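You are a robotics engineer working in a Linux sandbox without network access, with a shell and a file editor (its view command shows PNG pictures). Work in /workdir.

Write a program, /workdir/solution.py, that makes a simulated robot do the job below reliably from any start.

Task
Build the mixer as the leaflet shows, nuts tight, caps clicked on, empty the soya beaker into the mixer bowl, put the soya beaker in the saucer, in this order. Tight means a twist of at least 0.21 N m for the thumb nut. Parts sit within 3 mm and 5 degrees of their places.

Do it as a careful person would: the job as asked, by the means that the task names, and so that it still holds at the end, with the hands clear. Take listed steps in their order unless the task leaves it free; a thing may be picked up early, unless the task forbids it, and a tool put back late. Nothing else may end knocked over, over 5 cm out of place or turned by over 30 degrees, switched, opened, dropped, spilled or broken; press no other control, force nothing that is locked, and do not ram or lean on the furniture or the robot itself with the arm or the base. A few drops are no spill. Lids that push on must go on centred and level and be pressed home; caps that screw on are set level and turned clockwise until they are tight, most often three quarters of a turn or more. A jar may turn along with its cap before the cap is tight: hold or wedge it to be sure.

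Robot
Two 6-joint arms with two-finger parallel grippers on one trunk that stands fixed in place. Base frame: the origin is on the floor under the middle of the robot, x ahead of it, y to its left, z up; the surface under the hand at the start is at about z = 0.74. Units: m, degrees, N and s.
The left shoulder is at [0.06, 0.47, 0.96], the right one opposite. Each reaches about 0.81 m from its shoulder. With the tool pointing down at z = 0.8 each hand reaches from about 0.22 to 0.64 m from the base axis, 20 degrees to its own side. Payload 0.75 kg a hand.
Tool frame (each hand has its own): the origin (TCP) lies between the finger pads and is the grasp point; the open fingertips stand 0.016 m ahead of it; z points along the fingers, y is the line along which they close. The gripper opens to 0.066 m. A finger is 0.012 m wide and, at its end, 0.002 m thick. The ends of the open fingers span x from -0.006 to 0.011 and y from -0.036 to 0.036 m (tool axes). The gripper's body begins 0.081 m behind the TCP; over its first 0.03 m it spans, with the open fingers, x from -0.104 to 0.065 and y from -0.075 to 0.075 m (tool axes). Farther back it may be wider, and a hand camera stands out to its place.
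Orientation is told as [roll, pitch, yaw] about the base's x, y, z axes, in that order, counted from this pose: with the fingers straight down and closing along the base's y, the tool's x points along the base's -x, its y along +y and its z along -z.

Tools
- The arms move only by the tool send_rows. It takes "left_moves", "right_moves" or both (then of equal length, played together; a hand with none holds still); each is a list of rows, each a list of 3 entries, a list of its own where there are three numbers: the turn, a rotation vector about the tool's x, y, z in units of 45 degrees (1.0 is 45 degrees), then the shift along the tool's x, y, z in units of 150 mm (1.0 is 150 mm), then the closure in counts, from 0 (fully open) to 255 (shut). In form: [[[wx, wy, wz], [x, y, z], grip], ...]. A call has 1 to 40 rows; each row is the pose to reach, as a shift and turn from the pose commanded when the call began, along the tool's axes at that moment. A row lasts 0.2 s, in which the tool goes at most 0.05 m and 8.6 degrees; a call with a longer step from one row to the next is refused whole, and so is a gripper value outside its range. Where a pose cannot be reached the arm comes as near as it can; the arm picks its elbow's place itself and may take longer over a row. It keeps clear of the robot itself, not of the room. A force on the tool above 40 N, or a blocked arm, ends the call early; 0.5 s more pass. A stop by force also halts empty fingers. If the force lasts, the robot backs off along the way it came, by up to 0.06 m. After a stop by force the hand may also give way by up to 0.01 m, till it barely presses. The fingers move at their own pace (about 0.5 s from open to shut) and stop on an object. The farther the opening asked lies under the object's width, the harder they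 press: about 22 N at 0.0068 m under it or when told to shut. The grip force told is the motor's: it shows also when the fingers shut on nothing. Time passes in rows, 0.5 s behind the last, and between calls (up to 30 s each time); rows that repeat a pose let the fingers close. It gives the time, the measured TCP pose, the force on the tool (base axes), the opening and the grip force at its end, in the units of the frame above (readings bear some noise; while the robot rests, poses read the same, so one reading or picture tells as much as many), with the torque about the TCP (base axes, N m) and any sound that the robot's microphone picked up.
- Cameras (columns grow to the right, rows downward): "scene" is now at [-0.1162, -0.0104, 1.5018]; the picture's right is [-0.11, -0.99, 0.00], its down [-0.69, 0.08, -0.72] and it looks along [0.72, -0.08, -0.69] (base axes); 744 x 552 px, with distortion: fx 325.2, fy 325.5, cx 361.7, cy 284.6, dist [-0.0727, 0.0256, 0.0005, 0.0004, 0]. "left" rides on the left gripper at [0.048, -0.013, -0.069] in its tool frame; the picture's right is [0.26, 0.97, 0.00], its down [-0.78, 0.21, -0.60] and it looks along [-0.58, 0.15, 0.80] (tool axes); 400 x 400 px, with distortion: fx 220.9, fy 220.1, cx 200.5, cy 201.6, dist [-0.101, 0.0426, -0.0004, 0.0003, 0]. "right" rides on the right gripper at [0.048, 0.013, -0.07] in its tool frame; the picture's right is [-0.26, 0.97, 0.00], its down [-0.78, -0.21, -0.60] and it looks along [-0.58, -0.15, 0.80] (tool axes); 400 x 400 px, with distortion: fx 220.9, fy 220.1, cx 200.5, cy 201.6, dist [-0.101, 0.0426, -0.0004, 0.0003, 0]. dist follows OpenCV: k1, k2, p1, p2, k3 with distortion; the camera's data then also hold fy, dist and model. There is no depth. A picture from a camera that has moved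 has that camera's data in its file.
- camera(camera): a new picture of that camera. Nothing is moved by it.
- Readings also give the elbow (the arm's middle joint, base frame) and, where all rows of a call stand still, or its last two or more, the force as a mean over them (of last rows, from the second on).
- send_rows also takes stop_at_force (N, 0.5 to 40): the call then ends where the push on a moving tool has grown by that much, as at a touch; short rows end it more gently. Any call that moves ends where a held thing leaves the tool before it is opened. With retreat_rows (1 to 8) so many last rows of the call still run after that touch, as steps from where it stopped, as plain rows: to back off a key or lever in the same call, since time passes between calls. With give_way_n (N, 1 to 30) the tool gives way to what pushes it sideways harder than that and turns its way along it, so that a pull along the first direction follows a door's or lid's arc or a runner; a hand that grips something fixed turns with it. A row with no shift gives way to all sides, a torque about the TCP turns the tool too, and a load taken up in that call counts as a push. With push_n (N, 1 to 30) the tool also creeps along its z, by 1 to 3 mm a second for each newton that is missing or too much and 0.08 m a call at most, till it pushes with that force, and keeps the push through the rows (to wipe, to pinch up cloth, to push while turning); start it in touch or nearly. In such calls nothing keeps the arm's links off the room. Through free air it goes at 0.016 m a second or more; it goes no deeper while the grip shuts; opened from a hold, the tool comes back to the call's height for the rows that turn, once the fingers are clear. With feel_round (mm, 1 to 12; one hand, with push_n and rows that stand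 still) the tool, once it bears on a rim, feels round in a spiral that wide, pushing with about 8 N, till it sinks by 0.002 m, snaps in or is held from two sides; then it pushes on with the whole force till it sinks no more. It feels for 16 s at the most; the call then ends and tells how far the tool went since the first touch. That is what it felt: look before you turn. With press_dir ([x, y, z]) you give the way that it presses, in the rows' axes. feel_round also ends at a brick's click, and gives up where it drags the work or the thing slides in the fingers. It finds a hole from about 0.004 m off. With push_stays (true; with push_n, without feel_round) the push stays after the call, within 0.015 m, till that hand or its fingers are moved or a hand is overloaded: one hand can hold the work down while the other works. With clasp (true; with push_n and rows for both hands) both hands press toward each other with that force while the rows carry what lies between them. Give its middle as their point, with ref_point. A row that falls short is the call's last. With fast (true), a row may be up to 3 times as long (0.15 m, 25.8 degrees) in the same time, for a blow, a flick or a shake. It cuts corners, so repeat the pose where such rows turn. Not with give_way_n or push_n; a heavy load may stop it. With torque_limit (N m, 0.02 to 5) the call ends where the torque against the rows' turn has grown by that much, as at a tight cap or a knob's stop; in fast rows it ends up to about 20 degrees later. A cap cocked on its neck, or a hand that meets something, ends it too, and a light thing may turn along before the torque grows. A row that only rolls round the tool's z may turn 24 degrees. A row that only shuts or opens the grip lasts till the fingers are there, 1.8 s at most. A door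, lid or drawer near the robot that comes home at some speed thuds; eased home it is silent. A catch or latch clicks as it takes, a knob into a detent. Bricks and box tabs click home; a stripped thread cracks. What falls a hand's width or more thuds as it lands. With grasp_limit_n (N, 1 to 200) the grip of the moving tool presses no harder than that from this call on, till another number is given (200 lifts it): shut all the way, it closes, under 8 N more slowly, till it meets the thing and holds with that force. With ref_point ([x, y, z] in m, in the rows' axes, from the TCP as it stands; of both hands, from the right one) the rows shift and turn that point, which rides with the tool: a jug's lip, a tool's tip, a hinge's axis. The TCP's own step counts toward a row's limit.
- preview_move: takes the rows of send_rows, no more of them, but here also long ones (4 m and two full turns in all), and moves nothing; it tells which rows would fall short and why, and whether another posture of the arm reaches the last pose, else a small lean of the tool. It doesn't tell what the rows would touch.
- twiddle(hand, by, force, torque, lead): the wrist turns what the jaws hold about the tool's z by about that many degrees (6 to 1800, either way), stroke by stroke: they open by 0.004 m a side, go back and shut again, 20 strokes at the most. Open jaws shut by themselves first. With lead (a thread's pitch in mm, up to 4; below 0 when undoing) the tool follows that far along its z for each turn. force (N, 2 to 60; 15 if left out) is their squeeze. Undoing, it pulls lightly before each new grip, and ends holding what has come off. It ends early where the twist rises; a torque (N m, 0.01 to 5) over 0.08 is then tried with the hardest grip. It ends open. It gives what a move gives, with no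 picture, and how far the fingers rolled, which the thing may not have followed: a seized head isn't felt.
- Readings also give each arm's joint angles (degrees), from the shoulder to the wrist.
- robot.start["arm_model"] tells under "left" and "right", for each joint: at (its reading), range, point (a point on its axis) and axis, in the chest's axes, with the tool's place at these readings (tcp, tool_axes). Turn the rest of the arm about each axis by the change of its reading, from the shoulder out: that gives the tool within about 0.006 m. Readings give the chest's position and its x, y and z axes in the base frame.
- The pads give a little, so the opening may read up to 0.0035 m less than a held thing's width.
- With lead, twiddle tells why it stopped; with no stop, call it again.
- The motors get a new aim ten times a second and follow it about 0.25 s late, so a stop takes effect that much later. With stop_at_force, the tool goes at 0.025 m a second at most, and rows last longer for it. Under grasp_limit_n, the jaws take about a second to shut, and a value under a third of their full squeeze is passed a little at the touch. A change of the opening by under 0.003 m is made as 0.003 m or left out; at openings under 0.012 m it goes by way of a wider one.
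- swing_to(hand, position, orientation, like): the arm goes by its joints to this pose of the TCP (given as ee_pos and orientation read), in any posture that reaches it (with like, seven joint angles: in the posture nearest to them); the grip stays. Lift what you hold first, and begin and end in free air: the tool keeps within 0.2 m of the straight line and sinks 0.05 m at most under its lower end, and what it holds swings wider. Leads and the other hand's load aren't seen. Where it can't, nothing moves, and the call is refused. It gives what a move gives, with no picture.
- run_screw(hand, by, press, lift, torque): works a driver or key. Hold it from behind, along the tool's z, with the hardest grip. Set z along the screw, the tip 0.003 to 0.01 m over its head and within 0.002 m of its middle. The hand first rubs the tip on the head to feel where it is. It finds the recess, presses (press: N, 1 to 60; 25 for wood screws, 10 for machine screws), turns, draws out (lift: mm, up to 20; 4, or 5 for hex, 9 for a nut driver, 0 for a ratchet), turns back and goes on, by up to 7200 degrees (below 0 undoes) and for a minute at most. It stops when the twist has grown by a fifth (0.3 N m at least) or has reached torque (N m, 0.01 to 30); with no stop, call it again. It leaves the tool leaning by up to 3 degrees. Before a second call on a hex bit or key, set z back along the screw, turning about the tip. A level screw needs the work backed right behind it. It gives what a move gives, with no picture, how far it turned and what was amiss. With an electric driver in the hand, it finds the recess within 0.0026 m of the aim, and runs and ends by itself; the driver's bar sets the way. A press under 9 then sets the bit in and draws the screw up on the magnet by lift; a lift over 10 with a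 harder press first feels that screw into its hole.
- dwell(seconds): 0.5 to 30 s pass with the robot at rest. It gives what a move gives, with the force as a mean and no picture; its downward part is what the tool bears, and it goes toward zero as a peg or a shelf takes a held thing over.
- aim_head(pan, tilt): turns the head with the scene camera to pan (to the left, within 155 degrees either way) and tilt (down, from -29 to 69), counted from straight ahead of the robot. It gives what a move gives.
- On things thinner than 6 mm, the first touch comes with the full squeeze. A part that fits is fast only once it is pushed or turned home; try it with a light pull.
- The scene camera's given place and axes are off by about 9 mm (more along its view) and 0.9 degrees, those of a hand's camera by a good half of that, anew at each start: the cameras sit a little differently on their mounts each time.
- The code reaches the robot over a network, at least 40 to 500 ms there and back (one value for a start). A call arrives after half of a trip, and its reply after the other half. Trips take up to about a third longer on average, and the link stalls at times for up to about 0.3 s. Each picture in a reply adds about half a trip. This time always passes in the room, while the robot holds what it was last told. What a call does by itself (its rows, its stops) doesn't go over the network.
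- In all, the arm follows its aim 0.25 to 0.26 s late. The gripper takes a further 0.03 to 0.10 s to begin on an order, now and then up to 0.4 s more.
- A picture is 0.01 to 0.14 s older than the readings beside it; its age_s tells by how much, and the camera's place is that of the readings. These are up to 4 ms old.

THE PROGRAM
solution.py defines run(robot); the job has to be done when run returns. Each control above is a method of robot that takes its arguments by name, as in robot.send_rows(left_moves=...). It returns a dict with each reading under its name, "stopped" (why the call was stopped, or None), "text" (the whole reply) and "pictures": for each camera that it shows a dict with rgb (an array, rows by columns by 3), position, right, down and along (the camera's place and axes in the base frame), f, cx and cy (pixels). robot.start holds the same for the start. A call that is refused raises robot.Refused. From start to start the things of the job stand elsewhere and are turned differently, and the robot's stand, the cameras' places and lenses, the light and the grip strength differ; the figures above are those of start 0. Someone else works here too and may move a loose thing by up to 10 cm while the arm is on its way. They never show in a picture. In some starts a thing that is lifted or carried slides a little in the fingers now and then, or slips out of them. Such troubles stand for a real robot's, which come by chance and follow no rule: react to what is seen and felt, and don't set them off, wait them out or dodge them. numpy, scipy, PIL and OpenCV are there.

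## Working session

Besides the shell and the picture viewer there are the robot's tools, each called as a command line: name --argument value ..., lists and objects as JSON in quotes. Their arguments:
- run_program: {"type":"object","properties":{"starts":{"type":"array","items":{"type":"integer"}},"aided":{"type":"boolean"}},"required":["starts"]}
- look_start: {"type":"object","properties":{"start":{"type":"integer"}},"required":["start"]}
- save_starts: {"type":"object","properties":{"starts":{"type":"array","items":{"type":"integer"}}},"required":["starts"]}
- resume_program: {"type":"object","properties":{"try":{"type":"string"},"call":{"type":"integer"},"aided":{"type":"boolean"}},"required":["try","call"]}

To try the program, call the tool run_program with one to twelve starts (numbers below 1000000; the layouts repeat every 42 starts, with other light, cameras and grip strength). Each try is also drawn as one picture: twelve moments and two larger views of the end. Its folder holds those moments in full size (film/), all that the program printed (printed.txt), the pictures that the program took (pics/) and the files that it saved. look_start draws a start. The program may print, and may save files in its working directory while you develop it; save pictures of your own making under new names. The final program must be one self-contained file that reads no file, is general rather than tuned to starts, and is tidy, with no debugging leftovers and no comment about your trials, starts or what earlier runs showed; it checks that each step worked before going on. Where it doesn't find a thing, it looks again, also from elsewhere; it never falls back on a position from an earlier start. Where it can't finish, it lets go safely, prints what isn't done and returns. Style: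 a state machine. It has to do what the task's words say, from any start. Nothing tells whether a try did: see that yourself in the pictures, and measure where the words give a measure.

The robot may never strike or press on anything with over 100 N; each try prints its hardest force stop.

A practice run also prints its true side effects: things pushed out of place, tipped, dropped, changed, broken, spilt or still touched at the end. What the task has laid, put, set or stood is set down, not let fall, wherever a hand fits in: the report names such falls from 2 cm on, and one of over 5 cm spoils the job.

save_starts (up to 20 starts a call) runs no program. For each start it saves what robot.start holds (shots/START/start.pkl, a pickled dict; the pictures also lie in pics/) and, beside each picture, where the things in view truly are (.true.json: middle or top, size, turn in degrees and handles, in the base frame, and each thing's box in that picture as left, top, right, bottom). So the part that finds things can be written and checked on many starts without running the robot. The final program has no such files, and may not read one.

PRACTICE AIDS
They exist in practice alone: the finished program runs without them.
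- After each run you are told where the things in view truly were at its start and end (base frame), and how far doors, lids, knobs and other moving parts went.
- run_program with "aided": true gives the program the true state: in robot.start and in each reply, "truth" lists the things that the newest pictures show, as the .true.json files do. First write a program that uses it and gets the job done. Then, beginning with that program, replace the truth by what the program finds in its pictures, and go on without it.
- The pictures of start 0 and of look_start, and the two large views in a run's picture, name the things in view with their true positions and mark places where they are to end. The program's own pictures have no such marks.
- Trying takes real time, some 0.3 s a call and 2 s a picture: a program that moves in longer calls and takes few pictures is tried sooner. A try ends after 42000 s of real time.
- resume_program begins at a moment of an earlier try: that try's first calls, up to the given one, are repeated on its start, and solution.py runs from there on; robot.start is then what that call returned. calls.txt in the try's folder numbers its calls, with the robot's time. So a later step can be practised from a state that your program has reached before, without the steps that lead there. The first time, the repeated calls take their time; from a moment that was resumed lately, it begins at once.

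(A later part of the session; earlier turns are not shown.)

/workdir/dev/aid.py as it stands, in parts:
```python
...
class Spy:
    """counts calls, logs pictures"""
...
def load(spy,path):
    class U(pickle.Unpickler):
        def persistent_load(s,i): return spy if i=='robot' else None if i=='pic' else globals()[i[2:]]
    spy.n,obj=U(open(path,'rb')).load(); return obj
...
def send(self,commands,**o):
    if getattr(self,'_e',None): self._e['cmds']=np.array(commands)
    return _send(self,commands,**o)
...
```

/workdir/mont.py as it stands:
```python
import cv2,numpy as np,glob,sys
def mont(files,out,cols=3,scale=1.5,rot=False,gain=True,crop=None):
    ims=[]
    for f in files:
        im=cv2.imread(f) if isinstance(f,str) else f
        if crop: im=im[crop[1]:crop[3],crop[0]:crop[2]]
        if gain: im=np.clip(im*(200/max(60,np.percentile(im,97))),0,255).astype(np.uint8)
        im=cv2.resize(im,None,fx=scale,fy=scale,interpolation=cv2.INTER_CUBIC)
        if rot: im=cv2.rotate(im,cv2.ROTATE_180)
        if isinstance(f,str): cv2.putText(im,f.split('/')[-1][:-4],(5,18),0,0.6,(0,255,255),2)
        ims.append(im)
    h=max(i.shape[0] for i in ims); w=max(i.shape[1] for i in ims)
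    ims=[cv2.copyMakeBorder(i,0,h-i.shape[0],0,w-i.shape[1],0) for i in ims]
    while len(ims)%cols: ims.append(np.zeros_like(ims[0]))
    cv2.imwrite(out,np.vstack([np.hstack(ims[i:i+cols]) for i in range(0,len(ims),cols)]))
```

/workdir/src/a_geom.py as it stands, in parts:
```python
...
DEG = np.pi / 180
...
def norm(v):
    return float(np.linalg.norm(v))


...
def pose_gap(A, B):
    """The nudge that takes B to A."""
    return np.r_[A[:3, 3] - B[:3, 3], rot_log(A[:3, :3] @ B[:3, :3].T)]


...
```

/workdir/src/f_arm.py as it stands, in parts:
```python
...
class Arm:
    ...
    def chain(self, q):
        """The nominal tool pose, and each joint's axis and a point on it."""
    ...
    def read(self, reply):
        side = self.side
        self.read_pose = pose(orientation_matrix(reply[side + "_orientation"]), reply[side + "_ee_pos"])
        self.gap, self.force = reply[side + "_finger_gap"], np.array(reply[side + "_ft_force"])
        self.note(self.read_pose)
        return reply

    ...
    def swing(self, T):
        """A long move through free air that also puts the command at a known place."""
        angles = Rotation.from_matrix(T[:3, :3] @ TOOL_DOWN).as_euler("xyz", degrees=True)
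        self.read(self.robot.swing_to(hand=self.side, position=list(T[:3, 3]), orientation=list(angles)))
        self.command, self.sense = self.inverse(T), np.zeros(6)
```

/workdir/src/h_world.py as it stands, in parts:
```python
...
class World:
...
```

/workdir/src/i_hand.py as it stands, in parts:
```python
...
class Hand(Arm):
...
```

```bash
cd /workdir; cat src/i_hand.py src/j_carry.py dev/aid.py dev/x3.py dev/x4.py dev/build.py
```

```text
# ---------------------------------------------------------------------------
# The hands: looking, travelling, taking hold and letting go
# ---------------------------------------------------------------------------

PAD_X = 1.5 * MM


def backed(T, distance):
    return T @ pose(p=(0, 0, -distance))


def grasps(kind, T):
    """The ways to pinch a thing that lies at T: the tool's pose in its frame, the pinch and the lean."""
    upright = T[:3, :3]
    if not kind.period and abs(T[2, 2]) < 0.99:
        upright = upright @ rot_z(heading(T[2, :2]))
    for pinch in kind.pinches:
        y = upright @ pinch.closing
        if abs(y[2] - pinch.closing[2]) < 0.12:
            down = unit(y * y[2] - UP)
            for lean in pinch.leans:
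                z = down * np.cos(lean * DEG) + cross(y, down) * np.sin(lean * DEG)
                R = np.column_stack([cross(y, z), y, z])
                yield inv(T) @ pose(R, T[:3, 3] + upright @ pinch.point - R @ [PAD_X, 0, pinch.depth]), pinch, lean


class Hand(Arm):
    def __init__(self, robot, world, side):
        super().__init__(robot, world.estimator, side)
        self.world = world
        self.home = pose(TOOL_DOWN, [0.33, -0.42 * self.sign, 1.08])

    def wake(self):
        """Moves out of the scene camera's view, and finds out how the hand's camera is mounted."""
        self.swing(self.home)
        self.read(self.robot.dwell(seconds=1))
        self.camera = Camera(self.robot, self.estimator, self.side, self)
        for gap in (0.066, 0.03, 0.066):
            self.set_grip(gap, 2)
            self.camera.calibrate(self.camera.shoot())

    # Looking

    def look(self, *wanted, others=3):
        """Takes a picture and fits the wanted things in it, and the largest others. True if all wanted showed."""
        picture = self.camera.shoot()
        back, sizes = inv(self.camera.pose), {}
        for thing in self.world.things:
            if thing.known and thing not in wanted and not thing.held:
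                points = apply(back @ thing.pose, thing.shape.edges[::12, :3])
                shown = (points[:, 2] > 0.03) & picture.shows(picture.project(points))
                sizes[thing] = shown.mean() * np.sqrt(thing.shape.radius) / norm(apply(back, thing.middle)) ** 2
        largest = [thing for thing in sorted(sizes, key=sizes.get, reverse=True)[:others] if sizes[thing] > 0.3]
        seen = {thing: observe(picture, thing, self.world.things) for thing in [*largest, *wanted]}
        self.picture = picture
        return all(seen[thing] for thing in wanted)

    def view_cost(self, T):
        """Grows as the camera sees the fingertips more from the side than from above."""
        sight = T[..., 2, :3] @ unit([-0.048, 0, 0.08])
        return (np.maximum(0, np.arccos(np.clip(-sight, -1, 1)) - 35 * DEG) / (25 * DEG)) ** 2

    # Travelling

    def clearance(self, obstacles, T, gap=None, load=True):
        least = obstacles.clearance(hand_shape(round((self.gap if gap is None else gap) / MM)), T)
        if self.held and load:
            least = min(least, obstacles.clearance(self.held.shape, T @ self.held.local))
        return least

    def keeps_clear(self, obstacles, path, margin):
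        return all(self.clearance(obstacles, self.tool_at(q)) > margin for q in path)

    def way_up(self, obstacles, T, height):
        """Readings from T up to a height with room to spare; drawn in toward the shoulder if need be."""
        start = self.readings_for(T)
        margin = min(5 * MM, self.clearance(obstacles, T) - MM)
        inward = unit((self.shoulder - T[:3, 3]) * [1, 1, 0])
        for pull in (0, 0.02, 0.05, 0.09, 0.15):
            top = pose(T[:3, :3], T[:3, 3] + UP * max(0, height - T[2, 3]) + inward * pull)
            path = self.straight(top, start=T)
            if path and self.clearance(obstacles, top) > 0.022 and self.keeps_clear(obstacles, path, margin):
                return [start] + path
        return None

    def way_across(self, a, b):
        """By the joints; straight when the hand carries a vessel that has to stay level."""
        if self.held and self.held.name in ("bowl", "beaker"):
            return self.straight(self.tool_at(b), start=self.tool_at(a))
        count = int(np.abs((b - a) * [0.6, 0.6, 0.5, 0.25, 0.25, 0.15]).max() / 0.02) + 1
        return [a + (b - a) * (k + 1) / count for k in range(count)]

    def route(self, goal, start=None):
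        """Legs of readings that lead clear of everything to goal, or None."""
        start = self.pose if start is None else start
        obstacles = self.world.obstacles()
        gap = pose_gap(goal, start)
        if norm(gap[:3]) + 0.15 * norm(gap[3:]) < 0.09:
            path = self.straight(goal, 0.012, start)
            margin = min(8 * MM, self.clearance(obstacles, start) - MM, self.clearance(obstacles, goal) - MM)
            if path and self.keeps_clear(obstacles, path, margin):
                return [path]
        for height in np.arange(min(start[2, 3], goal[2, 3]), 1.16, 0.025):
            up = self.way_up(obstacles, start, height)
            down = up and self.way_up(obstacles, goal, height)
            across = down and self.way_across(up[-1], down[-1])
            if across and self.keeps_clear(obstacles, across, 0.02):
                return [up[1:], across, down[-2::-1]]
        return None

    def travel(self, goal):
        legs = self.route(goal) if self.solve(goal) is not None else None
        if legs is None:
            raise Setback("no clear way for the %s hand" % self.side)
        stride = 1 if self.held and self.held.name == "beaker" else 2
        self.follow([q for leg in legs for q in leg[stride - 1:-1:stride] + leg[-1:] * 2])
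        self.check()

    def check(self):
        """Raises a setback if the last move was cut short or the load is gone."""
        if self.held and self.gap < self.held_gap - max(3 * MM, 0.2 * self.held_gap):
            thing, self.held = self.held, None
            thing.attach(self.estimator)
            thing.known = False
            raise Setback("the %s slipped out of the fingers" % thing.name)
        if self.stopped:
            raise Setback("the %s arm was stopped: %s" % (self.side, self.stopped))

    # Taking hold and letting go

    def access(self, thing, T, pinch):
        """The opening, the way back and the least clearance with which the tool can come in to T, or None."""
        around, everything = self.world.obstacles(thing), self.world.obstacles()
        for extra in (20 * MM, 13 * MM, 8 * MM):
            opening = min(self.OPENING, pinch.width + extra)
            least = self.clearance(around, T, opening, False)
            if least < 0.8 * MM:
                continue
            for distance in (0.02, 0.04, 0.06, 0.08, 0.1):
                above = backed(T, distance)
                if self.solve(above) is None or self.clearance(around, above, opening, False) < 3 * MM:
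                    break
                if distance > 0.03 and self.clearance(everything, above, opening, False) > min(12 * MM, extra / 2):
                    return opening, distance, least
        return None

    def take(self, thing, grasp, pinch):
        """Closes the fingers on the thing, and tells the filter where that leaves it in the hand."""
        self.set_grip(0, 2)
        if abs(self.gap - pinch.width) > 4.5 * MM:
            raise Setback("the fingers did not close on the %s as meant" % thing.name)
        local = inv(self.pose) @ thing.pose
        R = inv(grasp)[:3, :3]
        if not thing.kind.period and not pinch.closing[2]:
            R = rot_between(R[:, 2], local[:3, 2] * [1, 0, 1]) @ R
        point = apply(grasp, [PAD_X, 0, pinch.depth])
        held = pose(R, apply(local, point) * [1, 0, 1] - R @ point)
        A = np.eye(6)
        A[:3, 3:] = skew(R @ point)
        thing.reset(self, held, A @ variances([1.5, 0.5, 1.5], [1.5, 2.5, 1.5]) @ A.T)
        self.held, self.held_gap = thing, self.gap

    def release(self, opening):
        thing, self.held = self.held, None
        if thing:
            thing.attach(self.estimator)
        self.set_grip(opening, 2)
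# ---------------------------------------------------------------------------
# Carrying: choosing a grasp that suits both ends of the way, picking up, setting down
# ---------------------------------------------------------------------------

Plan = namedtuple("Plan", "cost hand grasp pinch opening back target")
LIFT = 0.035


def plan_carry(hands, thing, start, targets, rise, leans=None, finesse=1.0):
    """The best way to take the thing from start to one of the targets, coming down from rise above it."""
    world, targets, options = thing.world, np.array(targets), []
    ways = [way for way in grasps(thing.kind, start) if leans is None or way[2] in leans]
    if not ways:
        return None
    G = np.array([way[0] for way in ways])
    at_start, at_end = start @ G, targets[None] @ G[:, None]
    for hand in hands:
        cost = (0.5 * hand.strain(at_start) + 0.1 * hand.strain(raised(at_start, LIFT)) +
                0.3 * hand.view_cost(at_start) + [(way[2] / 45) ** 2 * 0.3 for way in ways])[:, None]
        cost = cost + finesse * (0.5 * hand.strain(at_end) + 0.5 * hand.strain(raised(at_end, rise)) +
                                 hand.view_cost(at_end) + 2 * (1 + at_end[..., 2, 2]))
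        cost += 0.05 * np.abs(hand.readings_for(at_end)[..., 5] - hand.readings_for(at_start)[:, None, 5])
        options += [(cost[i, j], hand, i, j) for i, j in zip(*np.nonzero(np.isfinite(cost)))]
    options.sort(key=lambda option: option[0])
    around, entries, exits, best = world.obstacles(thing), {}, {}, None
    for cost, hand, i, j in options:
        if best and cost > best.cost or len(exits) > 600:
            break
        grasp, pinch, _ = ways[i]
        if (hand, i) not in entries:
            entries[hand, i] = hand.access(thing, at_start[i], pinch)
        if entries[hand, i]:
            key = hand, pinch.width, np.round(at_end[i, j], 2).tobytes()
            if key not in exits:
                shape = hand_shape(round(min(pinch.width + 8 * MM, hand.OPENING) / MM))
                poses = [raised(at_end[i, j], h) for h in (0, rise / 2, rise)] + [backed(at_end[i, j], 0.025)]
                exits[key] = min(around.clearance(shape, T) for T in poses)
            opening, back, least = entries[hand, i]
            cost += 0.3 * (soft(least, 6 * MM, 0) + soft(exits[key], 6 * MM, 0) + soft(opening - pinch.width, 0.02, 0))
            if exits[key] > 0.3 * MM and (not best or cost < best.cost):
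                best = Plan(cost, hand, grasp, pinch, opening, back, targets[j])
    return best


def pick_up(thing, plan):
    hand, planned = plan.hand, thing.pose

    def goal(back):
        return backed(thing.pose @ plan.grasp, back)

    def confirm():
        if not hand.look(thing, others=2) and not hand.look(thing, others=0):
            thing.known = False
            raise Setback("the %s is not where it was seen" % thing.name)
        if norm(thing.pose[:3, 3] - planned[:3, 3]) > 12 * MM:
            raise Setback("the %s lies elsewhere than planned for" % thing.name)

    hand.set_grip(plan.opening)
    hand.travel(goal(plan.back))
    confirm()
    hand.settle(goal(plan.back), across=2.5 * MM, along=8 * MM, lean=3 * DEG, tries=2)
    hand.move(goal(0.018))
    hand.check()
    confirm()
    hand.settle(goal(0.018), across=1.2 * MM, along=5 * MM, lean=1.5 * DEG, tries=3)
    hand.move(goal(0), 0.01)
    hand.settle(goal(0), across=1.2 * MM, along=1.0 * MM, lean=1.5 * DEG, tries=3)
    hand.check()
    hand.take(thing, plan.grasp, plan.pinch)
    hand.move(raised(hand.pose, LIFT), 0.012)
    hand.check()
    hand.look(thing, others=1)
import pickle,os,io,time,sys
np.set_printoptions(precision=2,suppress=True,linewidth=170)
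NAMES={'mixer stand':'stand','mixer bowl':'bowl','mixer paddle':'paddle','mixer bridge':'bridge','long sleeve':'sleeve','shaft bush':'bush','mixer crank':'crank','thumb nut':'nut','shaft cap':'shaft cap','crank cap':'crank cap','soya beaker':'beaker','saucer':'saucer','peg board':'board'}
class Spy:
    """counts calls, logs pictures"""
    def __init__(self,robot): self.r=robot; self.start=robot.start; self.Refused=robot.Refused; self.n=0; self.t=0; self.last=None
    def __getattr__(self,name):
        f=getattr(self.r,name)
        def g(**k):
            self.n+=1; r=f(**k); self.t=r.get('t',self.t)
            if name!='camera': self.last=r
            if r.get('stopped'): print('   !! stopped',r['stopped'])
            return r
        return g
def save(spy,name,obj):
    class P(pickle.Pickler):
        def persistent_id(s,o):
            if o is spy: return 'robot'
            if isinstance(o,Picture): return 'pic'
            if isinstance(o,type) and globals().get(o.__name__) is o and o.__module__==Spy.__module__: return 'c:'+o.__name__
    with open(f'ck_{name}.pkl','wb') as f: P(f).dump((spy.n,obj))
    print(f'## checkpoint {name} call {spy.n} t {spy.t:.0f}')
def load(spy,path):
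    class U(pickle.Unpickler):
        def persistent_load(s,i): return spy if i=='robot' else None if i=='pic' else globals()[i[2:]]
    spy.n,obj=U(open(path,'rb')).load(); return obj
def truth(spy): return [t for t in spy.camera(camera='scene')['truth'] if 'centre' in t and t['name'] in NAMES]
def true_pose(t,cap_turn=-np.pi/2):
    k=KINDS[NAMES[t['name']]]; R=rot_z(t['yaw']*DEG)
    if t['tilt']>60: R=rot_z(t['yaw']*DEG+cap_turn)@rot_y(t['tilt']*DEG)
    return resting_pose(k.shape,R,np.array(t['centre'][:2]),t['foot_top_z'][0])
def aided_init(spy,W):
    for t in truth(spy):
        th=[x for x in W.all(NAMES[t['name']]) if not x.known][0]
        th.reset(W.estimator,true_pose(t),variances([1.5,1.5,.2],[.05,.05,1])); th.known=True
def report(spy,*names):
    TR=truth(spy); S=true_pose([t for t in TR if t['name']=='mixer stand'][0])
    for t in TR:
        if NAMES[t['name']] in names: print('   TRUE',t['name'],apply(inv(S),t['centre'])[:2]*1e3,'z',(np.array(t['foot_top_z'])-.74)*1e3,'tilt',t['tilt'],'yaw',round(wrap(t['yaw']-heading(S[:,0])/DEG,360)))
def show(hand,name,*things):
    pic=hand.picture; z=2
    im=np.clip(pic.level*np.array([200,180,150])*0.9,0,255).astype(np.uint8)[:,:,::-1]; im=cv2.resize(np.ascontiguousarray(im),None,fx=z,fy=z,interpolation=cv2.INTER_CUBIC)
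    cam=pic.camera.pose_for(pic)
    for t in things or [t for t in hand.world.things if t.known]:
        c=Contour(pic,t.shape,inv(cam)@t.pose,blockers_for(t,hand.world.things,cam))
        for u,v in np.round((c.pixels+.5)*z-.5).astype(int): im[v:v+2,u:u+2]=(255,0,255)
    cv2.imwrite(name+'.png',im)
def inhand(th): 
    T=th.local; sd=np.sqrt(np.diag(th.estimator.P[th.index,th.index])); return f'in hand p {T[:3,3]*1e3} axis {T[:3,2]*57.3} sd {sd[:3]*1e3} {sd[3:]/DEG}'
# ---- log of fits
FITLOG=[]; PICLOG={}
_Picture_init=Picture.__init__
def _pinit(self,data):
    _Picture_init(self,data); self.key=int(data['rgb'].astype(np.int64).sum())
Picture.__init__=_pinit
_Fit_init=Fit.__init__
SHAPE_NAMES={id(k.shape):n for n,k in KINDS.items()}
def _finit(self,picture,shape,prior,spread,blockers=()):
    _Fit_init(self,picture,shape,prior,spread,blockers)
    if id(shape) not in SHAPE_NAMES: return
    if picture.key not in PICLOG: PICLOG[picture.key]=dict(n=len(PICLOG),tc=picture.rgb[9,9]/np.maximum(picture.level[9,9],1e-9),cv=np.packbits(picture.covered),cam=picture.camera.pose_for(picture),side=picture.camera.name)
    FITLOG.append(dict(key=picture.key,name=SHAPE_NAMES[id(shape)],prior=prior,spread=spread,bl=[(SHAPE_NAMES[id(s)],T,m) for s,T,m in blockers if id(s) in SHAPE_NAMES],pose=self.pose,sup=self.support,lik=self.likeness,len=self.length,sur=self.surprise))
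    Fit.last=self
Fit.__init__=_finit
def dump_log(): pickle.dump((FITLOG,PICLOG),open('fits.pkl','wb'))
def guarded(f):
    def run(robot):
        try: f(robot)
        except Exception:
            import traceback; print(''.join(traceback.format_exc().splitlines(True)[-7:]))
        finally: dump_log()
    return run
SERVO=[]
_follow=Arm.follow; _send=Arm.send
def follow(self,path,rest=1,contact=False,**o):
    e=dict(side=self.side,q0=self.q.copy(),c0=self.command.copy(),s0=self.sense.copy(),path=np.array(path),held=self.held and self.held.name,contact=contact,opt=o)
    self._e=e; r=_follow(self,path,rest,contact,**o); self._e=None
    e.update(q1=self.q.copy(),c2=self.command.copy(),s1=self.sense.copy(),stopped=self.stopped,t=r['t'],f=self.force); SERVO.append(e); return r
def send(self,commands,**o):
    if getattr(self,'_e',None): self._e['cmds']=np.array(commands)
    return _send(self,commands,**o)
Arm.follow=follow; Arm.send=send
def dump_log(): pickle.dump((FITLOG,PICLOG),open('fits.pkl','wb')); pickle.dump(SERVO,open('servo.pkl','wb'))
def refind(spy,W):
    TR=truth(spy)
    for th in W.things:
        if not th.known and th.name!='leaflet':
            c=[t for t in TR if NAMES[t['name']]==th.name]
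            c.sort(key=lambda t:-min([norm(o.middle-t['centre']) for o in W.all(th.name) if o.known]+[9]))
            if c: th.reset(W.estimator,true_pose(c[0]),variances([1.5,1.5,.2],[.05,.05,1])); th.known=True; print('refound',th.name)
def rel(th,parent,local):
    T,A=relative(th,parent); sd=np.sqrt(np.diag(th.estimator.spread(A))); return f'rel {(T[:3,3]-local[:3,3])*1e3} lean {T[:2,2]/DEG} yaw {heading(T[:,0])/DEG:.1f} sd {sd[:3]*1e3} {sd[3:]/DEG}'
def seat_once(spy,W,hands,th,parent,local,entry,tag,**kw):
    plan=plan_carry(hands,th,th.pose,th.kind.alike(parent.pose@local),entry+.03,**kw)
    h=plan.hand; print(tag,'plan',h.side,round(plan.cost,2),'q0',h.solve(th.pose@plan.grasp)/DEG,'q1',h.solve(plan.target@plan.grasp)/DEG,plan.opening,plan.back,'lean',angle_between(plan.grasp[:3,2],-UP)/DEG)
    pick_up(th,plan); print(' gap',h.gap,inhand(th)); show(h,tag+'_0')
    local=inv(parent.pose)@plan.target
    def goal(z):
        S=parent.pose@local
        if not th.kind.period:
            Rt=(plan.target@plan.grasp)[:3,:3]@th.local[:3,:3]; S=pose(rot_between(Rt[:,2],UP)@Rt,S[:3,3])
        return raised(S,z)@inv(th.local)
    h.travel(goal(entry+.03)); print(' look',h.look(th,parent),rel(th,parent,local),inhand(th)); show(h,tag+'_1')
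    h.move(goal(entry+.012)); print(' look',h.look(th,parent),rel(th,parent,local))
    h.settle(goal(entry+.004),th.local[:3,3]); print(' look',h.look(th,parent),rel(th,parent,local),inhand(th)); show(h,tag+'_2')
    ok=h.settle(goal(entry+.002),th.local[:3,3],across=.5*MM,along=1.5*MM); print(' settled',ok,rel(th,parent,local),h.force)
    report(spy,th.name)
    zs=[entry-.003,entry-.008]+list(np.arange(entry-.02,.004,-.025))+[.002,-.002]
    for z in zs:
        if z<-.0021: continue
        h.move(goal(z),.008,contact=True); print('  down',round(z*1e3),rel(th,parent,local),h.force,h.stopped)
        if (inv(parent.pose@local)@th.pose)[2,3]>z+.004: print('  blocked'); break
    print(' look',h.look(th,parent),rel(th,parent,local),inhand(th)); show(h,tag+'_3'); report(spy,th.name)
    h.release(min(.066,plan.pinch.width+.012)); th.attach(parent); th.loosen(variances(1,1))
    h.move(backed(h.pose,.04)); print(' look',h.look(th,parent),rel(th,parent,local)); show(h,tag+'_4'); report(spy,th.name)
    return h
def seat_try(spy,W,hands,th,parent,local,*a,**k):
    for _ in range(3):
        try: return seat_once(spy,W,hands,th,parent,local,*a,**k)
        except Setback as e:
            print('SETBACK',e); h=hands[0]
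            if h.held: raise
            h.set_grip(.04); h.move(backed(h.pose,.04)); h.travel(h.home); refind(spy,W)
            if norm((parent.pose@local)[:3,3]-th.pose[:3,3])<.005: return
@guarded
def run(robot):
    spy=Spy(robot); W=World(); L,R=Hand(spy,W,'left'),Hand(spy,W,'right')
    for h in(L,R): h.wake()
    aided_init(spy,W)
    for h in(L,R):
        for p,a in(([.4,-.3*h.sign,1.0],0.5),([.4,-.18*h.sign,.98],1.2)):
            h.travel(pose(rot_z(a*h.sign)@TOOL_DOWN,p)); h.look(others=6); print(h.errors[:6]/DEG,h.errors[12:]*1e3)
        h.travel(h.home)
    S=W['stand']; at=lambda x,z:pose(p=[x*MM,0,z*MM])
    save(spy,'init',(W,L,R))
    seat_try(spy,W,[L],W['bowl'],S,at(0,12),.008,'bowl'); L.travel(L.home); save(spy,'bowl',(W,L,R))
    seat_try(spy,W,[R],W['paddle'],W['bowl'],at(0,6),.015,'paddle'); save(spy,'paddle',(W,L,R))
    for k,(th,x) in enumerate(zip(W.all('sleeve'),(-125,125))):
        seat_try(spy,W,[R],th,S,at(x,12),.125,f'sleeve{k}'); save(spy,f'sleeve{k}',(W,L,R))
def rel(th,parent,local):
    T,A=relative(th,parent); return f'rel {(T[:3,3]-local[:3,3])*1e3} lean {T[:2,2]/DEG} yaw {heading(T[:,0])/DEG:.1f}'
def txt(r): return r['text'].split('\n')[0][:400]+' | '+str({k:v for k,v in r.items() if not k.startswith(('left_','right_','chest','head')) and k not in('text','t','pictures','truth','stopped')})
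def seat_once(spy,W,hands,th,parent,local,entry,tag,off=(0,0),fr=5,push=8,**kw):
    plan=plan_carry(hands,th,th.pose,th.kind.alike(parent.pose@local),entry+.02,**kw)
    h=plan.hand; print(tag,'plan',h.side,round(plan.cost,2),'q1',h.solve(plan.target@plan.grasp)/DEG,'lean',angle_between(plan.grasp[:3,2],-UP)/DEG)
    pick_up(th,plan); print(' gap',h.gap,inhand(th))
    local=inv(parent.pose)@plan.target
    def goal(z,off=(0,0)):
        S=parent.pose@local
        if not th.kind.period:
            Rt=(plan.target@plan.grasp)[:3,:3]@th.local[:3,:3]; S=pose(rot_between(Rt[:,2],UP)@Rt,S[:3,3])
        S[:2,3]+=off
        return raised(S,z)@inv(th.local)
    h.travel(goal(entry+.02)); h.look(th,parent)
    for off in((.003,0),(0,.003),(-.002,-.002),(0,0)):
        h.move(goal(entry+.01,off)); h.settle(goal(entry+.003,off),th.local[:3,3],across=1*MM,tries=3); print(' look',h.look(th,parent),rel(th,parent,local),inhand(th)[:62])
        t=spy.t; r=h.send([h.command]*2,push_n=push,feel_round=fr,press_dir=list(-h.chain(h.command)[0][2,:3])); print('  FEEL',round(spy.t-t,1),txt(r),'\n   ',rel(th,parent,local),h.force,'lag',(h.q-h.command)/DEG)
        print('   look',h.look(th,parent),rel(th,parent,local),inhand(th)[:62])
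        h.rebase(); q=h.q; h.send([h.command]*3); print('   hold',(h.q-q)/DEG,h.force)
        h.move(raised(h.pose,max(0,entry+.012-(inv(parent.pose@local)@th.pose)[2,3]))); print('   up',rel(th,parent,local))
@guarded
def run(robot):
    spy=Spy(robot); W,L,R=load(spy,'/workdir/runs/021_start1/ck_sleeve0.pkl'); refind(spy,W)
    S=W['stand']; at=lambda x,z:pose(p=[x*MM,0,z*MM])
    s0=W.all('sleeve')[0]; s0.reset(S,at(-125,14),variances(.5,.5))
    seat_once(spy,W,[R],W.all('sleeve')[1],S,at(125,12),.125,'s')
import sys,glob
parts=[open(f).read().rstrip('\n')+'\n\n\n' for f in sorted(glob.glob('/workdir/src/*.py'))]
parts+=[open(f).read().rstrip('\n')+'\n\n\n' for f in sys.argv[1:]]
open('/workdir/solution.py','w').write(''.join(parts).rstrip('\n')+'\n')
```

```bash
cd /workdir; cat runs/022_start1/printed.txt | cut -c1-420; ls runs/022_start1; cat t19.py; sed -n 1,200p runs/022_start1/calls.txt | tail -30 | cut -c1-200
```

```text
s plan right 0.0 q1 [ 39.35  35.83  81.44  -2.55  63.4  -34.31] lean 0.004300790912619259
 gap 0.0182 in hand p [ 3.12  0.29 79.41] axis [ -0.18  -0.13 -57.3 ] sd [0.29 0.2  0.33] [0.11 0.2  1.5 ]
 look True rel [ -1.71   4.66 130.36] lean [0.57 0.01] yaw -0.1 in hand p [ 3.13  0.22 79.45] axis [ -0.21  -0.07 -57.3 ] sd [
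  FEEL 14.1 t: 218.1 | {"right joints allow a turn about the tool's z of": [210.0, -140.0], 'the right tool went since the first touch': [0.0018, -0.0097, -0.0064]} 
    rel [  7.59   6.58 119.84] lean [ 1.29 -0.97] yaw -0.9 [10.5  7.5 13.6] lag [-0.96 -0.21  3.96  0.   -3.64 -0.44]
   look False rel [  6.27   7.92 119.97] lean [ 1.33 -1.01] yaw -0.9 in hand p [ 3.13  0.22 79.44] axis [ -0.21  -0.07 -57.3 ] sd [
   hold [-0.04 -0.37  0.64  0.01 -0.22 -0.01] [ 9.7  6.9 13. ]
   up rel [  9.44   1.04 135.21] lean [ 0.89 -0.9 ] yaw -0.9
 look True rel [ -6.59   0.85 133.4 ] lean [0.64 1.12] yaw -0.3 in hand p [ 1.85  1.17 74.48] axis [  0.75  -1.11 -57.28] sd [
   !! stopped stopped in row 2 (right hand): it sank and bears again, or is held from two sides; the commanded pose is now the measured one
  FEEL 19.2 t: 244.5 | {"right joints allow a turn about the tool's z of": [200.0, -140.0], 'the right tool went since the first touch': [-0.0093, 0.0048, -0.0574], 'stopped in row 2 (right hand)': 'it sank and bears again, or is held from two sides; the commanded pose is now the measured one'} 
    rel [-11.87  -8.3   67.32] lean [1.56 0.09] yaw -0.9 [-0.2  1.   2.9] lag [0. 0. 0. 0. 0. 0.]
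   look False rel [-13.76  -7.32  67.59] lean [ 1.61 -0.06] yaw -0.9 in hand p [ 1.84  1.17 74.49] axis [  0.76  -1.1  -57.28] sd [
   hold [ 0.   -0.24  0.45  0.06 -0.14 -0.06] [1.1 0.9 0.6]
   up rel [-13.48  -8.56 144.44] lean [ 2.26 -0.57] yaw -0.8
 look False rel [  0.65  -1.08 129.88] lean [-0.24  0.46] yaw -0.4 in hand p [ 1.84  1.17 74.49] axis [  0.76  -1.11 -57.28] sd [
   !! stopped stopped in row 2 (right hand): it sank and bears again, or is held from two sides; the commanded pose is now the measured one
  FEEL 10.4 t: 260.4 | {"right joints allow a turn about the tool's z of": [200.0, -140.0], 'the right tool went since the first touch': [-0.001, -0.0022, -0.0199], 'stopped in row 2 (right hand)': 'it sank and bears again, or is held from two sides; the commanded pose is now the measured one'} 
    rel [  1.52  -1.46 100.5 ] lean [ 0.95 -0.45] yaw -0.9 [-3.5 -1.6 -0.7] lag [0. 0. 0. 0. 0. 0.]
   look True rel [ -1.78   0.98 102.03] lean [ 1.88 -1.39] yaw -0.9 in hand p [-0.31  0.74 73.4 ] axis [  1.85  -0.5  -57.27] sd [
   hold [-0.03 -0.31  0.56  0.01 -0.21  0.03] [-2.7 -1.8 -1.8]
   up rel [ -0.51   1.61 144.21] lean [ 2.57 -2.16] yaw -0.6
 look True rel [ -1.72   1.   127.49] lean [-0.3   0.56] yaw 0.3 in hand p [-0.11  0.78 73.09] axis [  1.71  -0.56 -57.27] sd [
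  FEEL 17.6 t: 284.2 | {"right joints allow a turn about the tool's z of": [200.0, -140.0], 'the right tool went since the first touch': [-0.0038, 0.0104, -0.0075]} 
    rel [-15.01   0.72 112.87] lean [ 1.48 -1.21] yaw 0.0 [-13.   -4.7  10.1] lag [ 1.11  1.33  3.03  0.57 -4.94  1.07]
   look False rel [-16.56   1.85 112.51] lean [ 1.43 -1.21] yaw 0.1 in hand p [-0.11  0.78 73.09] axis [  1.72  -0.56 -57.27] sd [
   hold [-0.04 -0.32  0.55  0.06 -0.23 -0.03] [-10.6  -5.5   9.9]
   up rel [ -8.44   4.29 126.93] lean [ 0.78 -0.74] yaw -0.3
calls.txt
film
film.png
fits.pkl
pics
printed.txt
servo.pkl
solution.py
exec(open('dev/lib.py').read())
np.set_printoptions(precision=2,suppress=True,linewidth=200,formatter={'float':lambda x:f'{x:5.2f}'})
class R: start=pickle.load(open('shots/1/start.pkl','rb'))
A={s:Hand(R,World(),s) for s in('left','right')}
S=pickle.load(open(f'runs/{sys.argv[1]}/servo.pkl','rb')); C={s:a.home for s,a in A.items()}; out=[]
for e in S:
    a=A[e['side']]; T0=C[e['side']]; T1=T0@inv(a.chain(e['c0'])[0])@a.chain(e['cmds'][-1])[0]; C[e['side']]=T1
    c0,c1=a.inverse(T0),a.inverse(T1); lo,hi=a.play(e['q1'])
    out.append(f"{e['side'][0]}{(e['held'] or '-  ')[:3]}{'C' if e['contact'] else ' '} dc{(c1-c0)/DEG} dq{(e['q1']-e['q0'])/DEG} lag-mid{(e['q1']-c1-(lo+hi)/2)/DEG}")
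print('\n'.join(out[int(sys.argv[2]):int(sys.argv[3])])); print((hi-lo)/2/DEG)
164 204.0 s send_rows
165 204.1 s camera
166 218.1 s send_rows
167 218.1 s camera
168 219.5 s send_rows
169 220.6 s send_rows
170 221.8 s send_rows
171 223.0 s send_rows
172 224.2 s send_rows
173 225.3 s send_rows
174 225.4 s camera
175 244.5 s send_rows
176 244.5 s camera
177 245.9 s send_rows
178 247.7 s send_rows
179 248.8 s send_rows
180 250.0 s send_rows
181 250.1 s camera
182 260.4 s send_rows
183 260.4 s camera
184 261.8 s send_rows
185 263.1 s send_rows
186 264.3 s send_rows
187 265.5 s send_rows
188 266.6 s send_rows
189 266.7 s camera
190 284.2 s send_rows
191 284.3 s camera
192 285.6 s send_rows
193 287.0 s send_rows
```

View /workdir/start0/pics/000_scene.png

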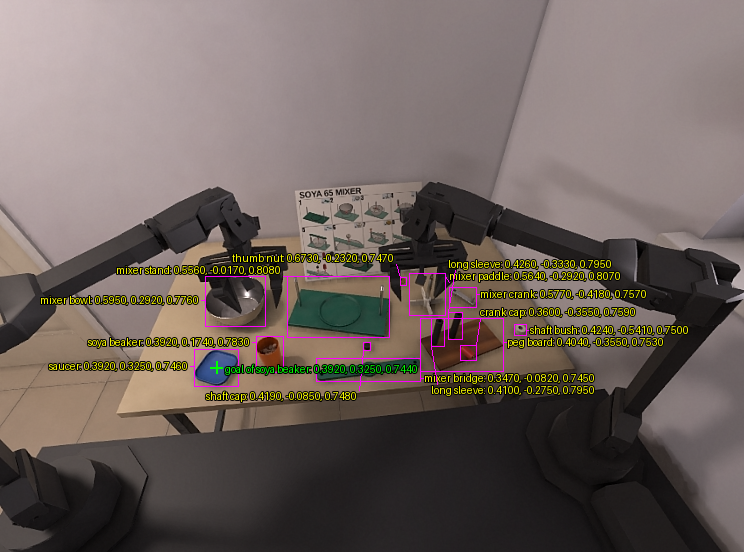

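```bash
cd /workdir; cat > dev/x5.py <<'EOF'
@guarded
def run(robot):
    spy=Spy(robot); W=World(); R=Hand(spy,W,'right')
    q0=np.radians([30,5,85,0,80,0]); R.swing(R.chain(q0)[0]); log=[]
    d=np.array([1,1,-1,1,1,1.]); sg=1
    for rep in range(2):
      for s,n in((.04,1),(.04,4),(.12,1),(.12,4),(.35,1),(.35,4)):
        R.send([R.command+sg*d*np.radians([1.5,4,2,1.5,1.5,1.5])]*2)
        for k in range(16):
            c=R.command.copy(); r=R.send([c+sg*d*s*DEG*(i+1)/n for i in range(n)])
            log.append((s,n,sg,k,R.command.copy(),R.q.copy(),r['t'],R.force))
        for k in range(3):
            r=R.send([R.command]*n); log.append((0,n,sg,k,R.command.copy(),R.q.copy(),r['t'],R.force))
        sg=-sg
      R.send([q0]); sg=-1
    pickle.dump(log,open('log.pkl','wb'))
EOF
python dev/build.py dev/aid.py dev/x5.py
```

```text
(no output)
```

run_program --starts '[1]'

```text
start 1: the program ran to its end; ended at 260 s after 243 calls; force stops 0; side effects: none; picture: runs/023_start1/film.png
truly, at the start (base frame, m): mixer stand middle [0.44, -0.045, 0.808], turned -90.0 degrees; mixer bowl middle [0.573, 0.257, 0.776], turned 89.0 degrees; mixer paddle middle [0.53, -0.303, 0.807], turned 82.0 degrees; mixer bridge middle [0.264, -0.048, 0.745], turned -90.0 degrees; long sleeve middle [0.319, -0.241, 0.795], turned -94.0 degrees; long sleeve middle [0.314, -0.301, 0.795], turned -94.0 degrees; shaft bush middle [0.443, -0.451, 0.75], turned 144.0 degrees; mixer crank middle [0.286, -0.558, 0.757], turned 137.0 degrees; thumb nut middle [0.316, -0.392, 0.755], turned -27.0 degrees; thumb nut middle [0.531, -0.506, 0.747], turned 65.0 degrees; shaft cap middle [0.329, -0.099, 0.748], turned 1.0 degrees; crank cap middle [0.416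, -0.391, 0.751], turned 17.0 degrees; soya beaker middle [0.316, 0.16, 0.783], turned 166.0 degrees; saucer top [0.297, 0.333, 0.744], turned 33.0 degrees; saucer middle [0.297, 0.333, 0.746], turned 33.0 degrees; peg board middle [0.285, -0.314, 0.753], turned -94.0 degrees
truly, at the end (base frame, m): mixer stand middle [0.44, -0.045, 0.808], turned -90.0 degrees; mixer bowl middle [0.573, 0.257, 0.776], turned 89.0 degrees; mixer paddle middle [0.53, -0.303, 0.807], turned 82.0 degrees; mixer bridge middle [0.264, -0.048, 0.745], turned -90.0 degrees; long sleeve middle [0.319, -0.241, 0.795], turned -94.0 degrees; long sleeve middle [0.314, -0.301, 0.795], turned -94.0 degrees; shaft bush middle [0.443, -0.451, 0.75], turned 144.0 degrees; mixer crank middle [0.286, -0.558, 0.757], turned 137.0 degrees; thumb nut middle [0.316, -0.392, 0.755], turned -27.0 degrees; thumb nut middle [0.531, -0.506, 0.747], turned 65.0 degrees; shaft cap middle [0.329, -0.099, 0.748], turned 1.0 degrees; crank cap middle [0.416, -0.391, 0.751], turned 17.0 degrees; soya beaker middle [0.316, 0.16, 0.783], turned 166.0 degrees; saucer top [0.297, 0.333, 0.744], turned 33.0 degrees; peg board middle [0.285, -0.314, 0.753], turned -94.0 degrees; saucer middle [0.297, 0.333, 0.746], turned 33.0 degrees
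```

```bash
cd /workdir; cat > t20.py <<'EOF'
exec(open('dev/lib.py').read())
np.set_printoptions(precision=2,suppress=True,linewidth=200,formatter={'float':lambda x:f'{x:5.2f}'})
class R: start=pickle.load(open('shots/1/start.pkl','rb'))
a=Hand(R,World(),'right')
L=pickle.load(open('runs/023_start1/log.pkl','rb'))
for b in range(12):
    seg=L[b*19:b*19+19]; c=np.array([x[4] for x in seg]); q=np.array([x[5] for x in seg]); lag=(q-c)/DEG
    tr=np.mean([norm(pose_gap(a.chain(c[i+1])[0],a.chain(c[i])[0])[:3]) for i in range(15)])*1e3
    m=lag[:16].mean(0)
    N=np.array([pose_gap(a.chain(q[i])[0],a.chain(c[i]+m*DEG)[0]) for i in range(16)])*np.r_[[1e3]*3,[57.3]*3]
    print(seg[0][:3],f'travel {tr:.1f} mean lag',m,'sd dlag',np.diff(lag[:16],axis=0).std(0),'cart d',np.sqrt((np.diff(N,axis=0)**2).mean(0)),'sd',N.std(0))
for b in (0,3,4):
    seg=L[b*19:b*19+19]
    for i in range(1,19): print((seg[i][5]-seg[i-1][5])/DEG*seg[i][2]*[1,1,-1,1,1,1], (seg[i][5]-seg[i][4])/DEG, round(seg[i][6]-seg[i-1][6],2))
    print()
EOF
python t20.py
```

```text
(0.04, 1, 1) travel 0.4 mean lag [-0.11  0.10  0.85 -0.31 -0.17 -0.12] sd dlag [ 0.05  0.11  0.10  0.09  0.13  0.10] cart d [ 0.21  0.30  0.40  0.08  0.16  0.11] sd [ 0.27  0.27  0.38  0.09  0.16  0.21]
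(0.04, 4, -1) travel 0.4 mean lag [-0.01  2.01 -0.00  0.05  0.37  0.23] sd dlag [ 0.04  0.04  0.08  0.10  0.12  0.04] cart d [ 0.30  0.39  0.24  0.07  0.10  0.01] sd [ 0.33  0.44  0.34  0.07  0.09  0.04]
(0.12, 1, 1) travel 1.4 mean lag [-0.05  0.18  0.75 -0.38 -0.07 -0.22] sd dlag [ 0.07  0.17  0.20  0.11  0.26  0.09] cart d [ 0.25  0.40  0.47  0.12  0.21  0.06] sd [ 0.34  0.28  0.41  0.12  0.16  0.05]
(0.12, 4, -1) travel 1.3 mean lag [ 0.10  2.04 -0.13 -0.03  0.37  0.32] sd dlag [ 0.11  0.13  0.17  0.16  0.23  0.12] cart d [ 0.45  0.87  0.46  0.16  0.20  0.10] sd [ 0.52  0.54  0.32  0.09  0.14  0.12]
(0.35, 1, 1) travel 3.9 mean lag [-0.27  0.28  0.52 -0.31 -0.04 -0.25] sd dlag [ 0.13  0.15  0.23  0.20  0.22  0.13] cart d [ 0.61  0.50  0.69  0.24  0.14  0.07] sd [ 0.64  0.79  0.56  0.15  0.14  0.07]
(0.35, 4, -1) travel 3.9 mean lag [ 0.05  2.16 -0.24  0.08  0.41  0.03] sd dlag [ 0.11  0.15  0.21  0.14  0.21  0.10] cart d [ 0.73  0.67  0.58  0.11  0.16  0.08] sd [ 0.71  0.58  0.44  0.10  0.12  0.07]
(0.04, 1, -1) travel 0.4 mean lag [ 0.10  1.94 -0.06 -0.05  0.39  0.20] sd dlag [ 0.05  0.10  0.09  0.12  0.12  0.05] cart d [ 0.21  0.40  0.36  0.06  0.17  0.03] sd [ 0.19  0.41  0.47  0.05  0.19  0.04]
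(0.04, 4, 1) travel 0.4 mean lag [-0.06  0.25  0.39 -0.27  0.06  0.01] sd dlag [ 0.05  0.08  0.05  0.12  0.09  0.07] cart d [ 0.41  0.45  0.56  0.11  0.16  0.05] sd [ 0.55  0.55  0.54  0.13  0.16  0.06]
(0.12, 1, -1) travel 1.3 mean lag [ 0.04  2.01 -0.26  0.14  0.38 -0.00] sd dlag [ 0.12  0.10  0.16  0.16  0.19  0.13] cart d [ 0.46  0.55  0.37  0.08  0.20  0.05] sd [ 0.58  0.55  0.46  0.10  0.16  0.09]
(0.12, 4, 1) travel 1.3 mean lag [-0.22  0.33  0.51 -0.22 -0.11 -0.13] sd dlag [ 0.08  0.11  0.11  0.20  0.16  0.10] cart d [ 0.76  0.82  0.57  0.16  0.20  0.08] sd [ 0.46  0.66  0.40  0.11  0.15  0.07]
(0.35, 1, -1) travel 3.8 mean lag [-0.10  2.12 -0.52  0.19  0.42 -0.07] sd dlag [ 0.21  0.15  0.24  0.29  0.26  0.24] cart d [ 0.54  0.72  0.61  0.21  0.23  0.04] sd [ 0.37  0.75  0.57  0.14  0.14  0.09]
(0.35, 4, 1) travel 3.9 mean lag [-0.26  0.19  0.77 -0.16 -0.31 -0.18] sd dlag [ 0.07  0.13  0.17  0.26  0.25  0.18] cart d [ 0.58  0.63  0.40  0.20  0.28  0.14] sd [ 0.47  0.59  0.26  0.11  0.17  0.13]
[ 0.03  0.05  0.08 -0.00  0.03  0.03] [-0.14 -0.03  1.00 -0.21 -0.29 -0.35] 0.7
[-0.00  0.03  0.06  0.01  0.03 -0.10] [-0.18 -0.04  0.99 -0.24 -0.29 -0.50] 0.8
[ 0.05  0.04  0.00 -0.00 -0.04  0.05] [-0.17 -0.04  1.03 -0.28 -0.38 -0.49] 0.8
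[ 0.08 -0.00  0.04 -0.01  0.04  0.08] [-0.13 -0.08  1.03 -0.33 -0.38 -0.44] 0.8
[ 0.15  0.04  0.01 -0.02 -0.03  0.15] [-0.02 -0.08  1.06 -0.39 -0.45 -0.33] 0.7
[-0.01  0.46  0.39  0.18  0.51  0.38] [-0.07  0.33  0.71 -0.24  0.02  0.00] 0.8
[ 0.01 -0.03 -0.03 -0.00  0.01  0.02] [-0.09  0.26  0.78 -0.29 -0.01 -0.02] 0.8
[ 0.00  0.03  0.14  0.09  0.10  0.09] [-0.13  0.25  0.68 -0.23  0.05  0.03] 0.7
[ 0.01  0.01  0.03 -0.00  0.02  0.01] [-0.16  0.22  0.69 -0.28  0.03  0.00] 0.8
[ 0.05  0.04  0.04 -0.00 -0.01  0.05] [-0.15  0.22  0.69 -0.32 -0.01  0.01] 0.8
[ 0.13 -0.00  0.02 -0.01  0.01  0.13] [-0.06  0.18  0.71 -0.37 -0.04  0.11] 0.8
[ 0.04  0.02 -0.02 -0.00 -0.03  0.04] [-0.06  0.16  0.77 -0.42 -0.11  0.11] 0.7
[ 0.02  0.04  0.07 -0.00  0.03  0.02] [-0.08  0.15  0.74 -0.46 -0.12  0.09] 0.8
[ 0.06  0.01 -0.01 -0.01 -0.02  0.06] [-0.06  0.12  0.79 -0.50 -0.18  0.11] 0.8
[ 0.01  0.01 -0.03  0.29 -0.06  0.07] [-0.08  0.10  0.85 -0.25 -0.27  0.14] 0.7
[-0.01  0.02  0.02  0.00  0.01 -0.01] [-0.09  0.11  0.83 -0.25 -0.27  0.13] 0.8
[ 0.01  0.01  0.01 -0.00  0.00  0.01] [-0.08  0.12  0.82 -0.25 -0.26  0.14] 0.9
[-0.02  0.04  0.06  0.11  0.12 -0.03] [-0.10  0.16  0.76 -0.14 -0.15  0.11] 0.7

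[ 0.19  0.14  0.19 -0.01  0.24  0.20] [ 0.12  1.99  0.03  0.10  0.33  0.36] 1.3
[ 0.19  0.19  0.11  0.39  0.10  0.14] [ 0.05  1.92  0.02 -0.17  0.35  0.34] 1.4
[-0.02  0.08  0.07  0.01  0.29 -0.01] [ 0.19  1.96 -0.03 -0.06  0.18  0.47] 1.4
[ 0.33  0.09  0.10 -0.04  0.00  0.33] [-0.02  1.99 -0.04  0.09  0.29  0.26] 1.3
[ 0.03  0.00  0.04  0.29  0.02  0.09] [ 0.06  2.10 -0.12 -0.07  0.39  0.29] 1.4
[ 0.09  0.20  0.02 -0.00  0.21  0.10] [ 0.09  2.02 -0.23  0.05  0.30  0.31] 1.4
[ 0.14  0.05  0.11  0.39  0.06  0.09] [ 0.06  2.09 -0.23 -0.22  0.36  0.34] 1.4
[ 0.02  0.04  0.05 -0.00  0.01  0.02] [ 0.17  2.17 -0.30 -0.10  0.47  0.45] 1.3
[ 0.27  0.25  0.17 -0.03  0.12  0.27] [ 0.02  2.05 -0.25  0.05  0.47  0.29] 1.4
[ 0.11  0.09  0.16  0.29  0.17  0.06] [ 0.03  2.08 -0.21 -0.12  0.42  0.35] 1.4
[ 0.01  0.03  0.04 -0.00  0.01  0.01] [ 0.15  2.17 -0.29 -0.00  0.53  0.47] 1.3
[ 0.31  0.02 -0.05  0.06 -0.08  0.30] [-0.04  2.27 -0.47  0.06  0.73  0.29] 1.4
[-0.01  0.54  0.70  0.26  0.85  0.35] [ 0.09  1.85  0.12 -0.08 -0.01  0.06] 1.4
[ 0.03  0.05  0.02 -0.01 -0.13  0.03] [ 0.17  1.92  0.02  0.04  0.24  0.14] 1.4
[ 0.04  0.02 -0.01  0.20 -0.03  0.01] [ 0.25  2.02 -0.11 -0.03  0.39  0.26] 1.3
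[ 0.01  0.01 -0.01 -0.00 -0.02  0.01] [ 0.24  2.01 -0.12 -0.03  0.41  0.24] 1.4
[ 0.03  0.02  0.01 -0.00 -0.01  0.03] [ 0.22  1.99 -0.11 -0.03  0.42  0.22] 1.4
[ 0.01  0.09  0.11 -0.00  0.12  0.01] [ 0.21  1.89  0.00 -0.03  0.30  0.21] 1.3

[ 0.56  0.29  0.18  0.27  0.36  0.43] [-0.50  0.24  0.62 -0.14 -0.03 -0.59] 0.8
[ 0.51  0.65  0.91  0.17  0.84  0.62] [-0.34  0.54  0.06 -0.32  0.46 -0.32] 0.7
[ 0.31  0.37  0.30  0.48  0.09  0.35] [-0.38  0.56  0.11 -0.19  0.20 -0.31] 0.8
[ 0.63  0.09  0.14  0.07  0.12  0.52] [-0.11  0.29  0.32 -0.48 -0.03 -0.14] 0.8
[ 0.29  0.26 -0.00  0.61  0.19  0.24] [-0.16  0.21  0.67 -0.21 -0.19 -0.25] 0.7
[ 0.44  0.57  0.51  0.21  0.49  0.45] [-0.07  0.43  0.51 -0.35 -0.05 -0.15] 0.8
[ 0.13  0.33  0.40  0.61  0.32  0.19] [-0.29  0.41  0.46 -0.09 -0.08 -0.31] 0.8
[ 0.41  0.31  0.34  0.12  0.48  0.44] [-0.23  0.37  0.48 -0.32  0.05 -0.22] 0.7
[ 0.31  0.24  0.24  0.50  0.13  0.28] [-0.28  0.26  0.59 -0.17 -0.17 -0.30] 0.8
[ 0.44  0.45  0.57  0.14  0.67  0.48] [-0.19  0.36  0.37 -0.38  0.15 -0.16] 0.8
[ 0.26  0.04  0.01  0.50 -0.00  0.22] [-0.29  0.06  0.71 -0.23 -0.20 -0.29] 0.8
[ 0.38  0.41  0.34  0.25  0.48  0.41] [-0.26  0.11  0.71 -0.33 -0.08 -0.23] 0.7
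[ 0.44  0.35  0.27  0.14  0.35  0.57] [-0.17  0.12  0.79 -0.54 -0.08 -0.01] 0.8
[ 0.28  0.39  0.48  0.52  0.21  0.28] [-0.24  0.15  0.66 -0.37 -0.22 -0.08] 0.8
[ 0.49  0.34  0.10  0.06  0.22  0.41] [-0.10  0.14  0.91 -0.67 -0.36 -0.02] 0.7
[ 0.08  0.07  0.15 -0.00  0.08  0.09] [-0.02  0.20  0.75 -0.67 -0.28  0.07] 0.8
[ 0.01  0.01  0.04 -0.00  0.02  0.01] [-0.01  0.22  0.72 -0.67 -0.26  0.08] 0.8
[ 0.00  0.03  0.06 -0.00  0.03  0.01] [-0.01  0.24  0.66 -0.67 -0.23  0.09] 0.8
```

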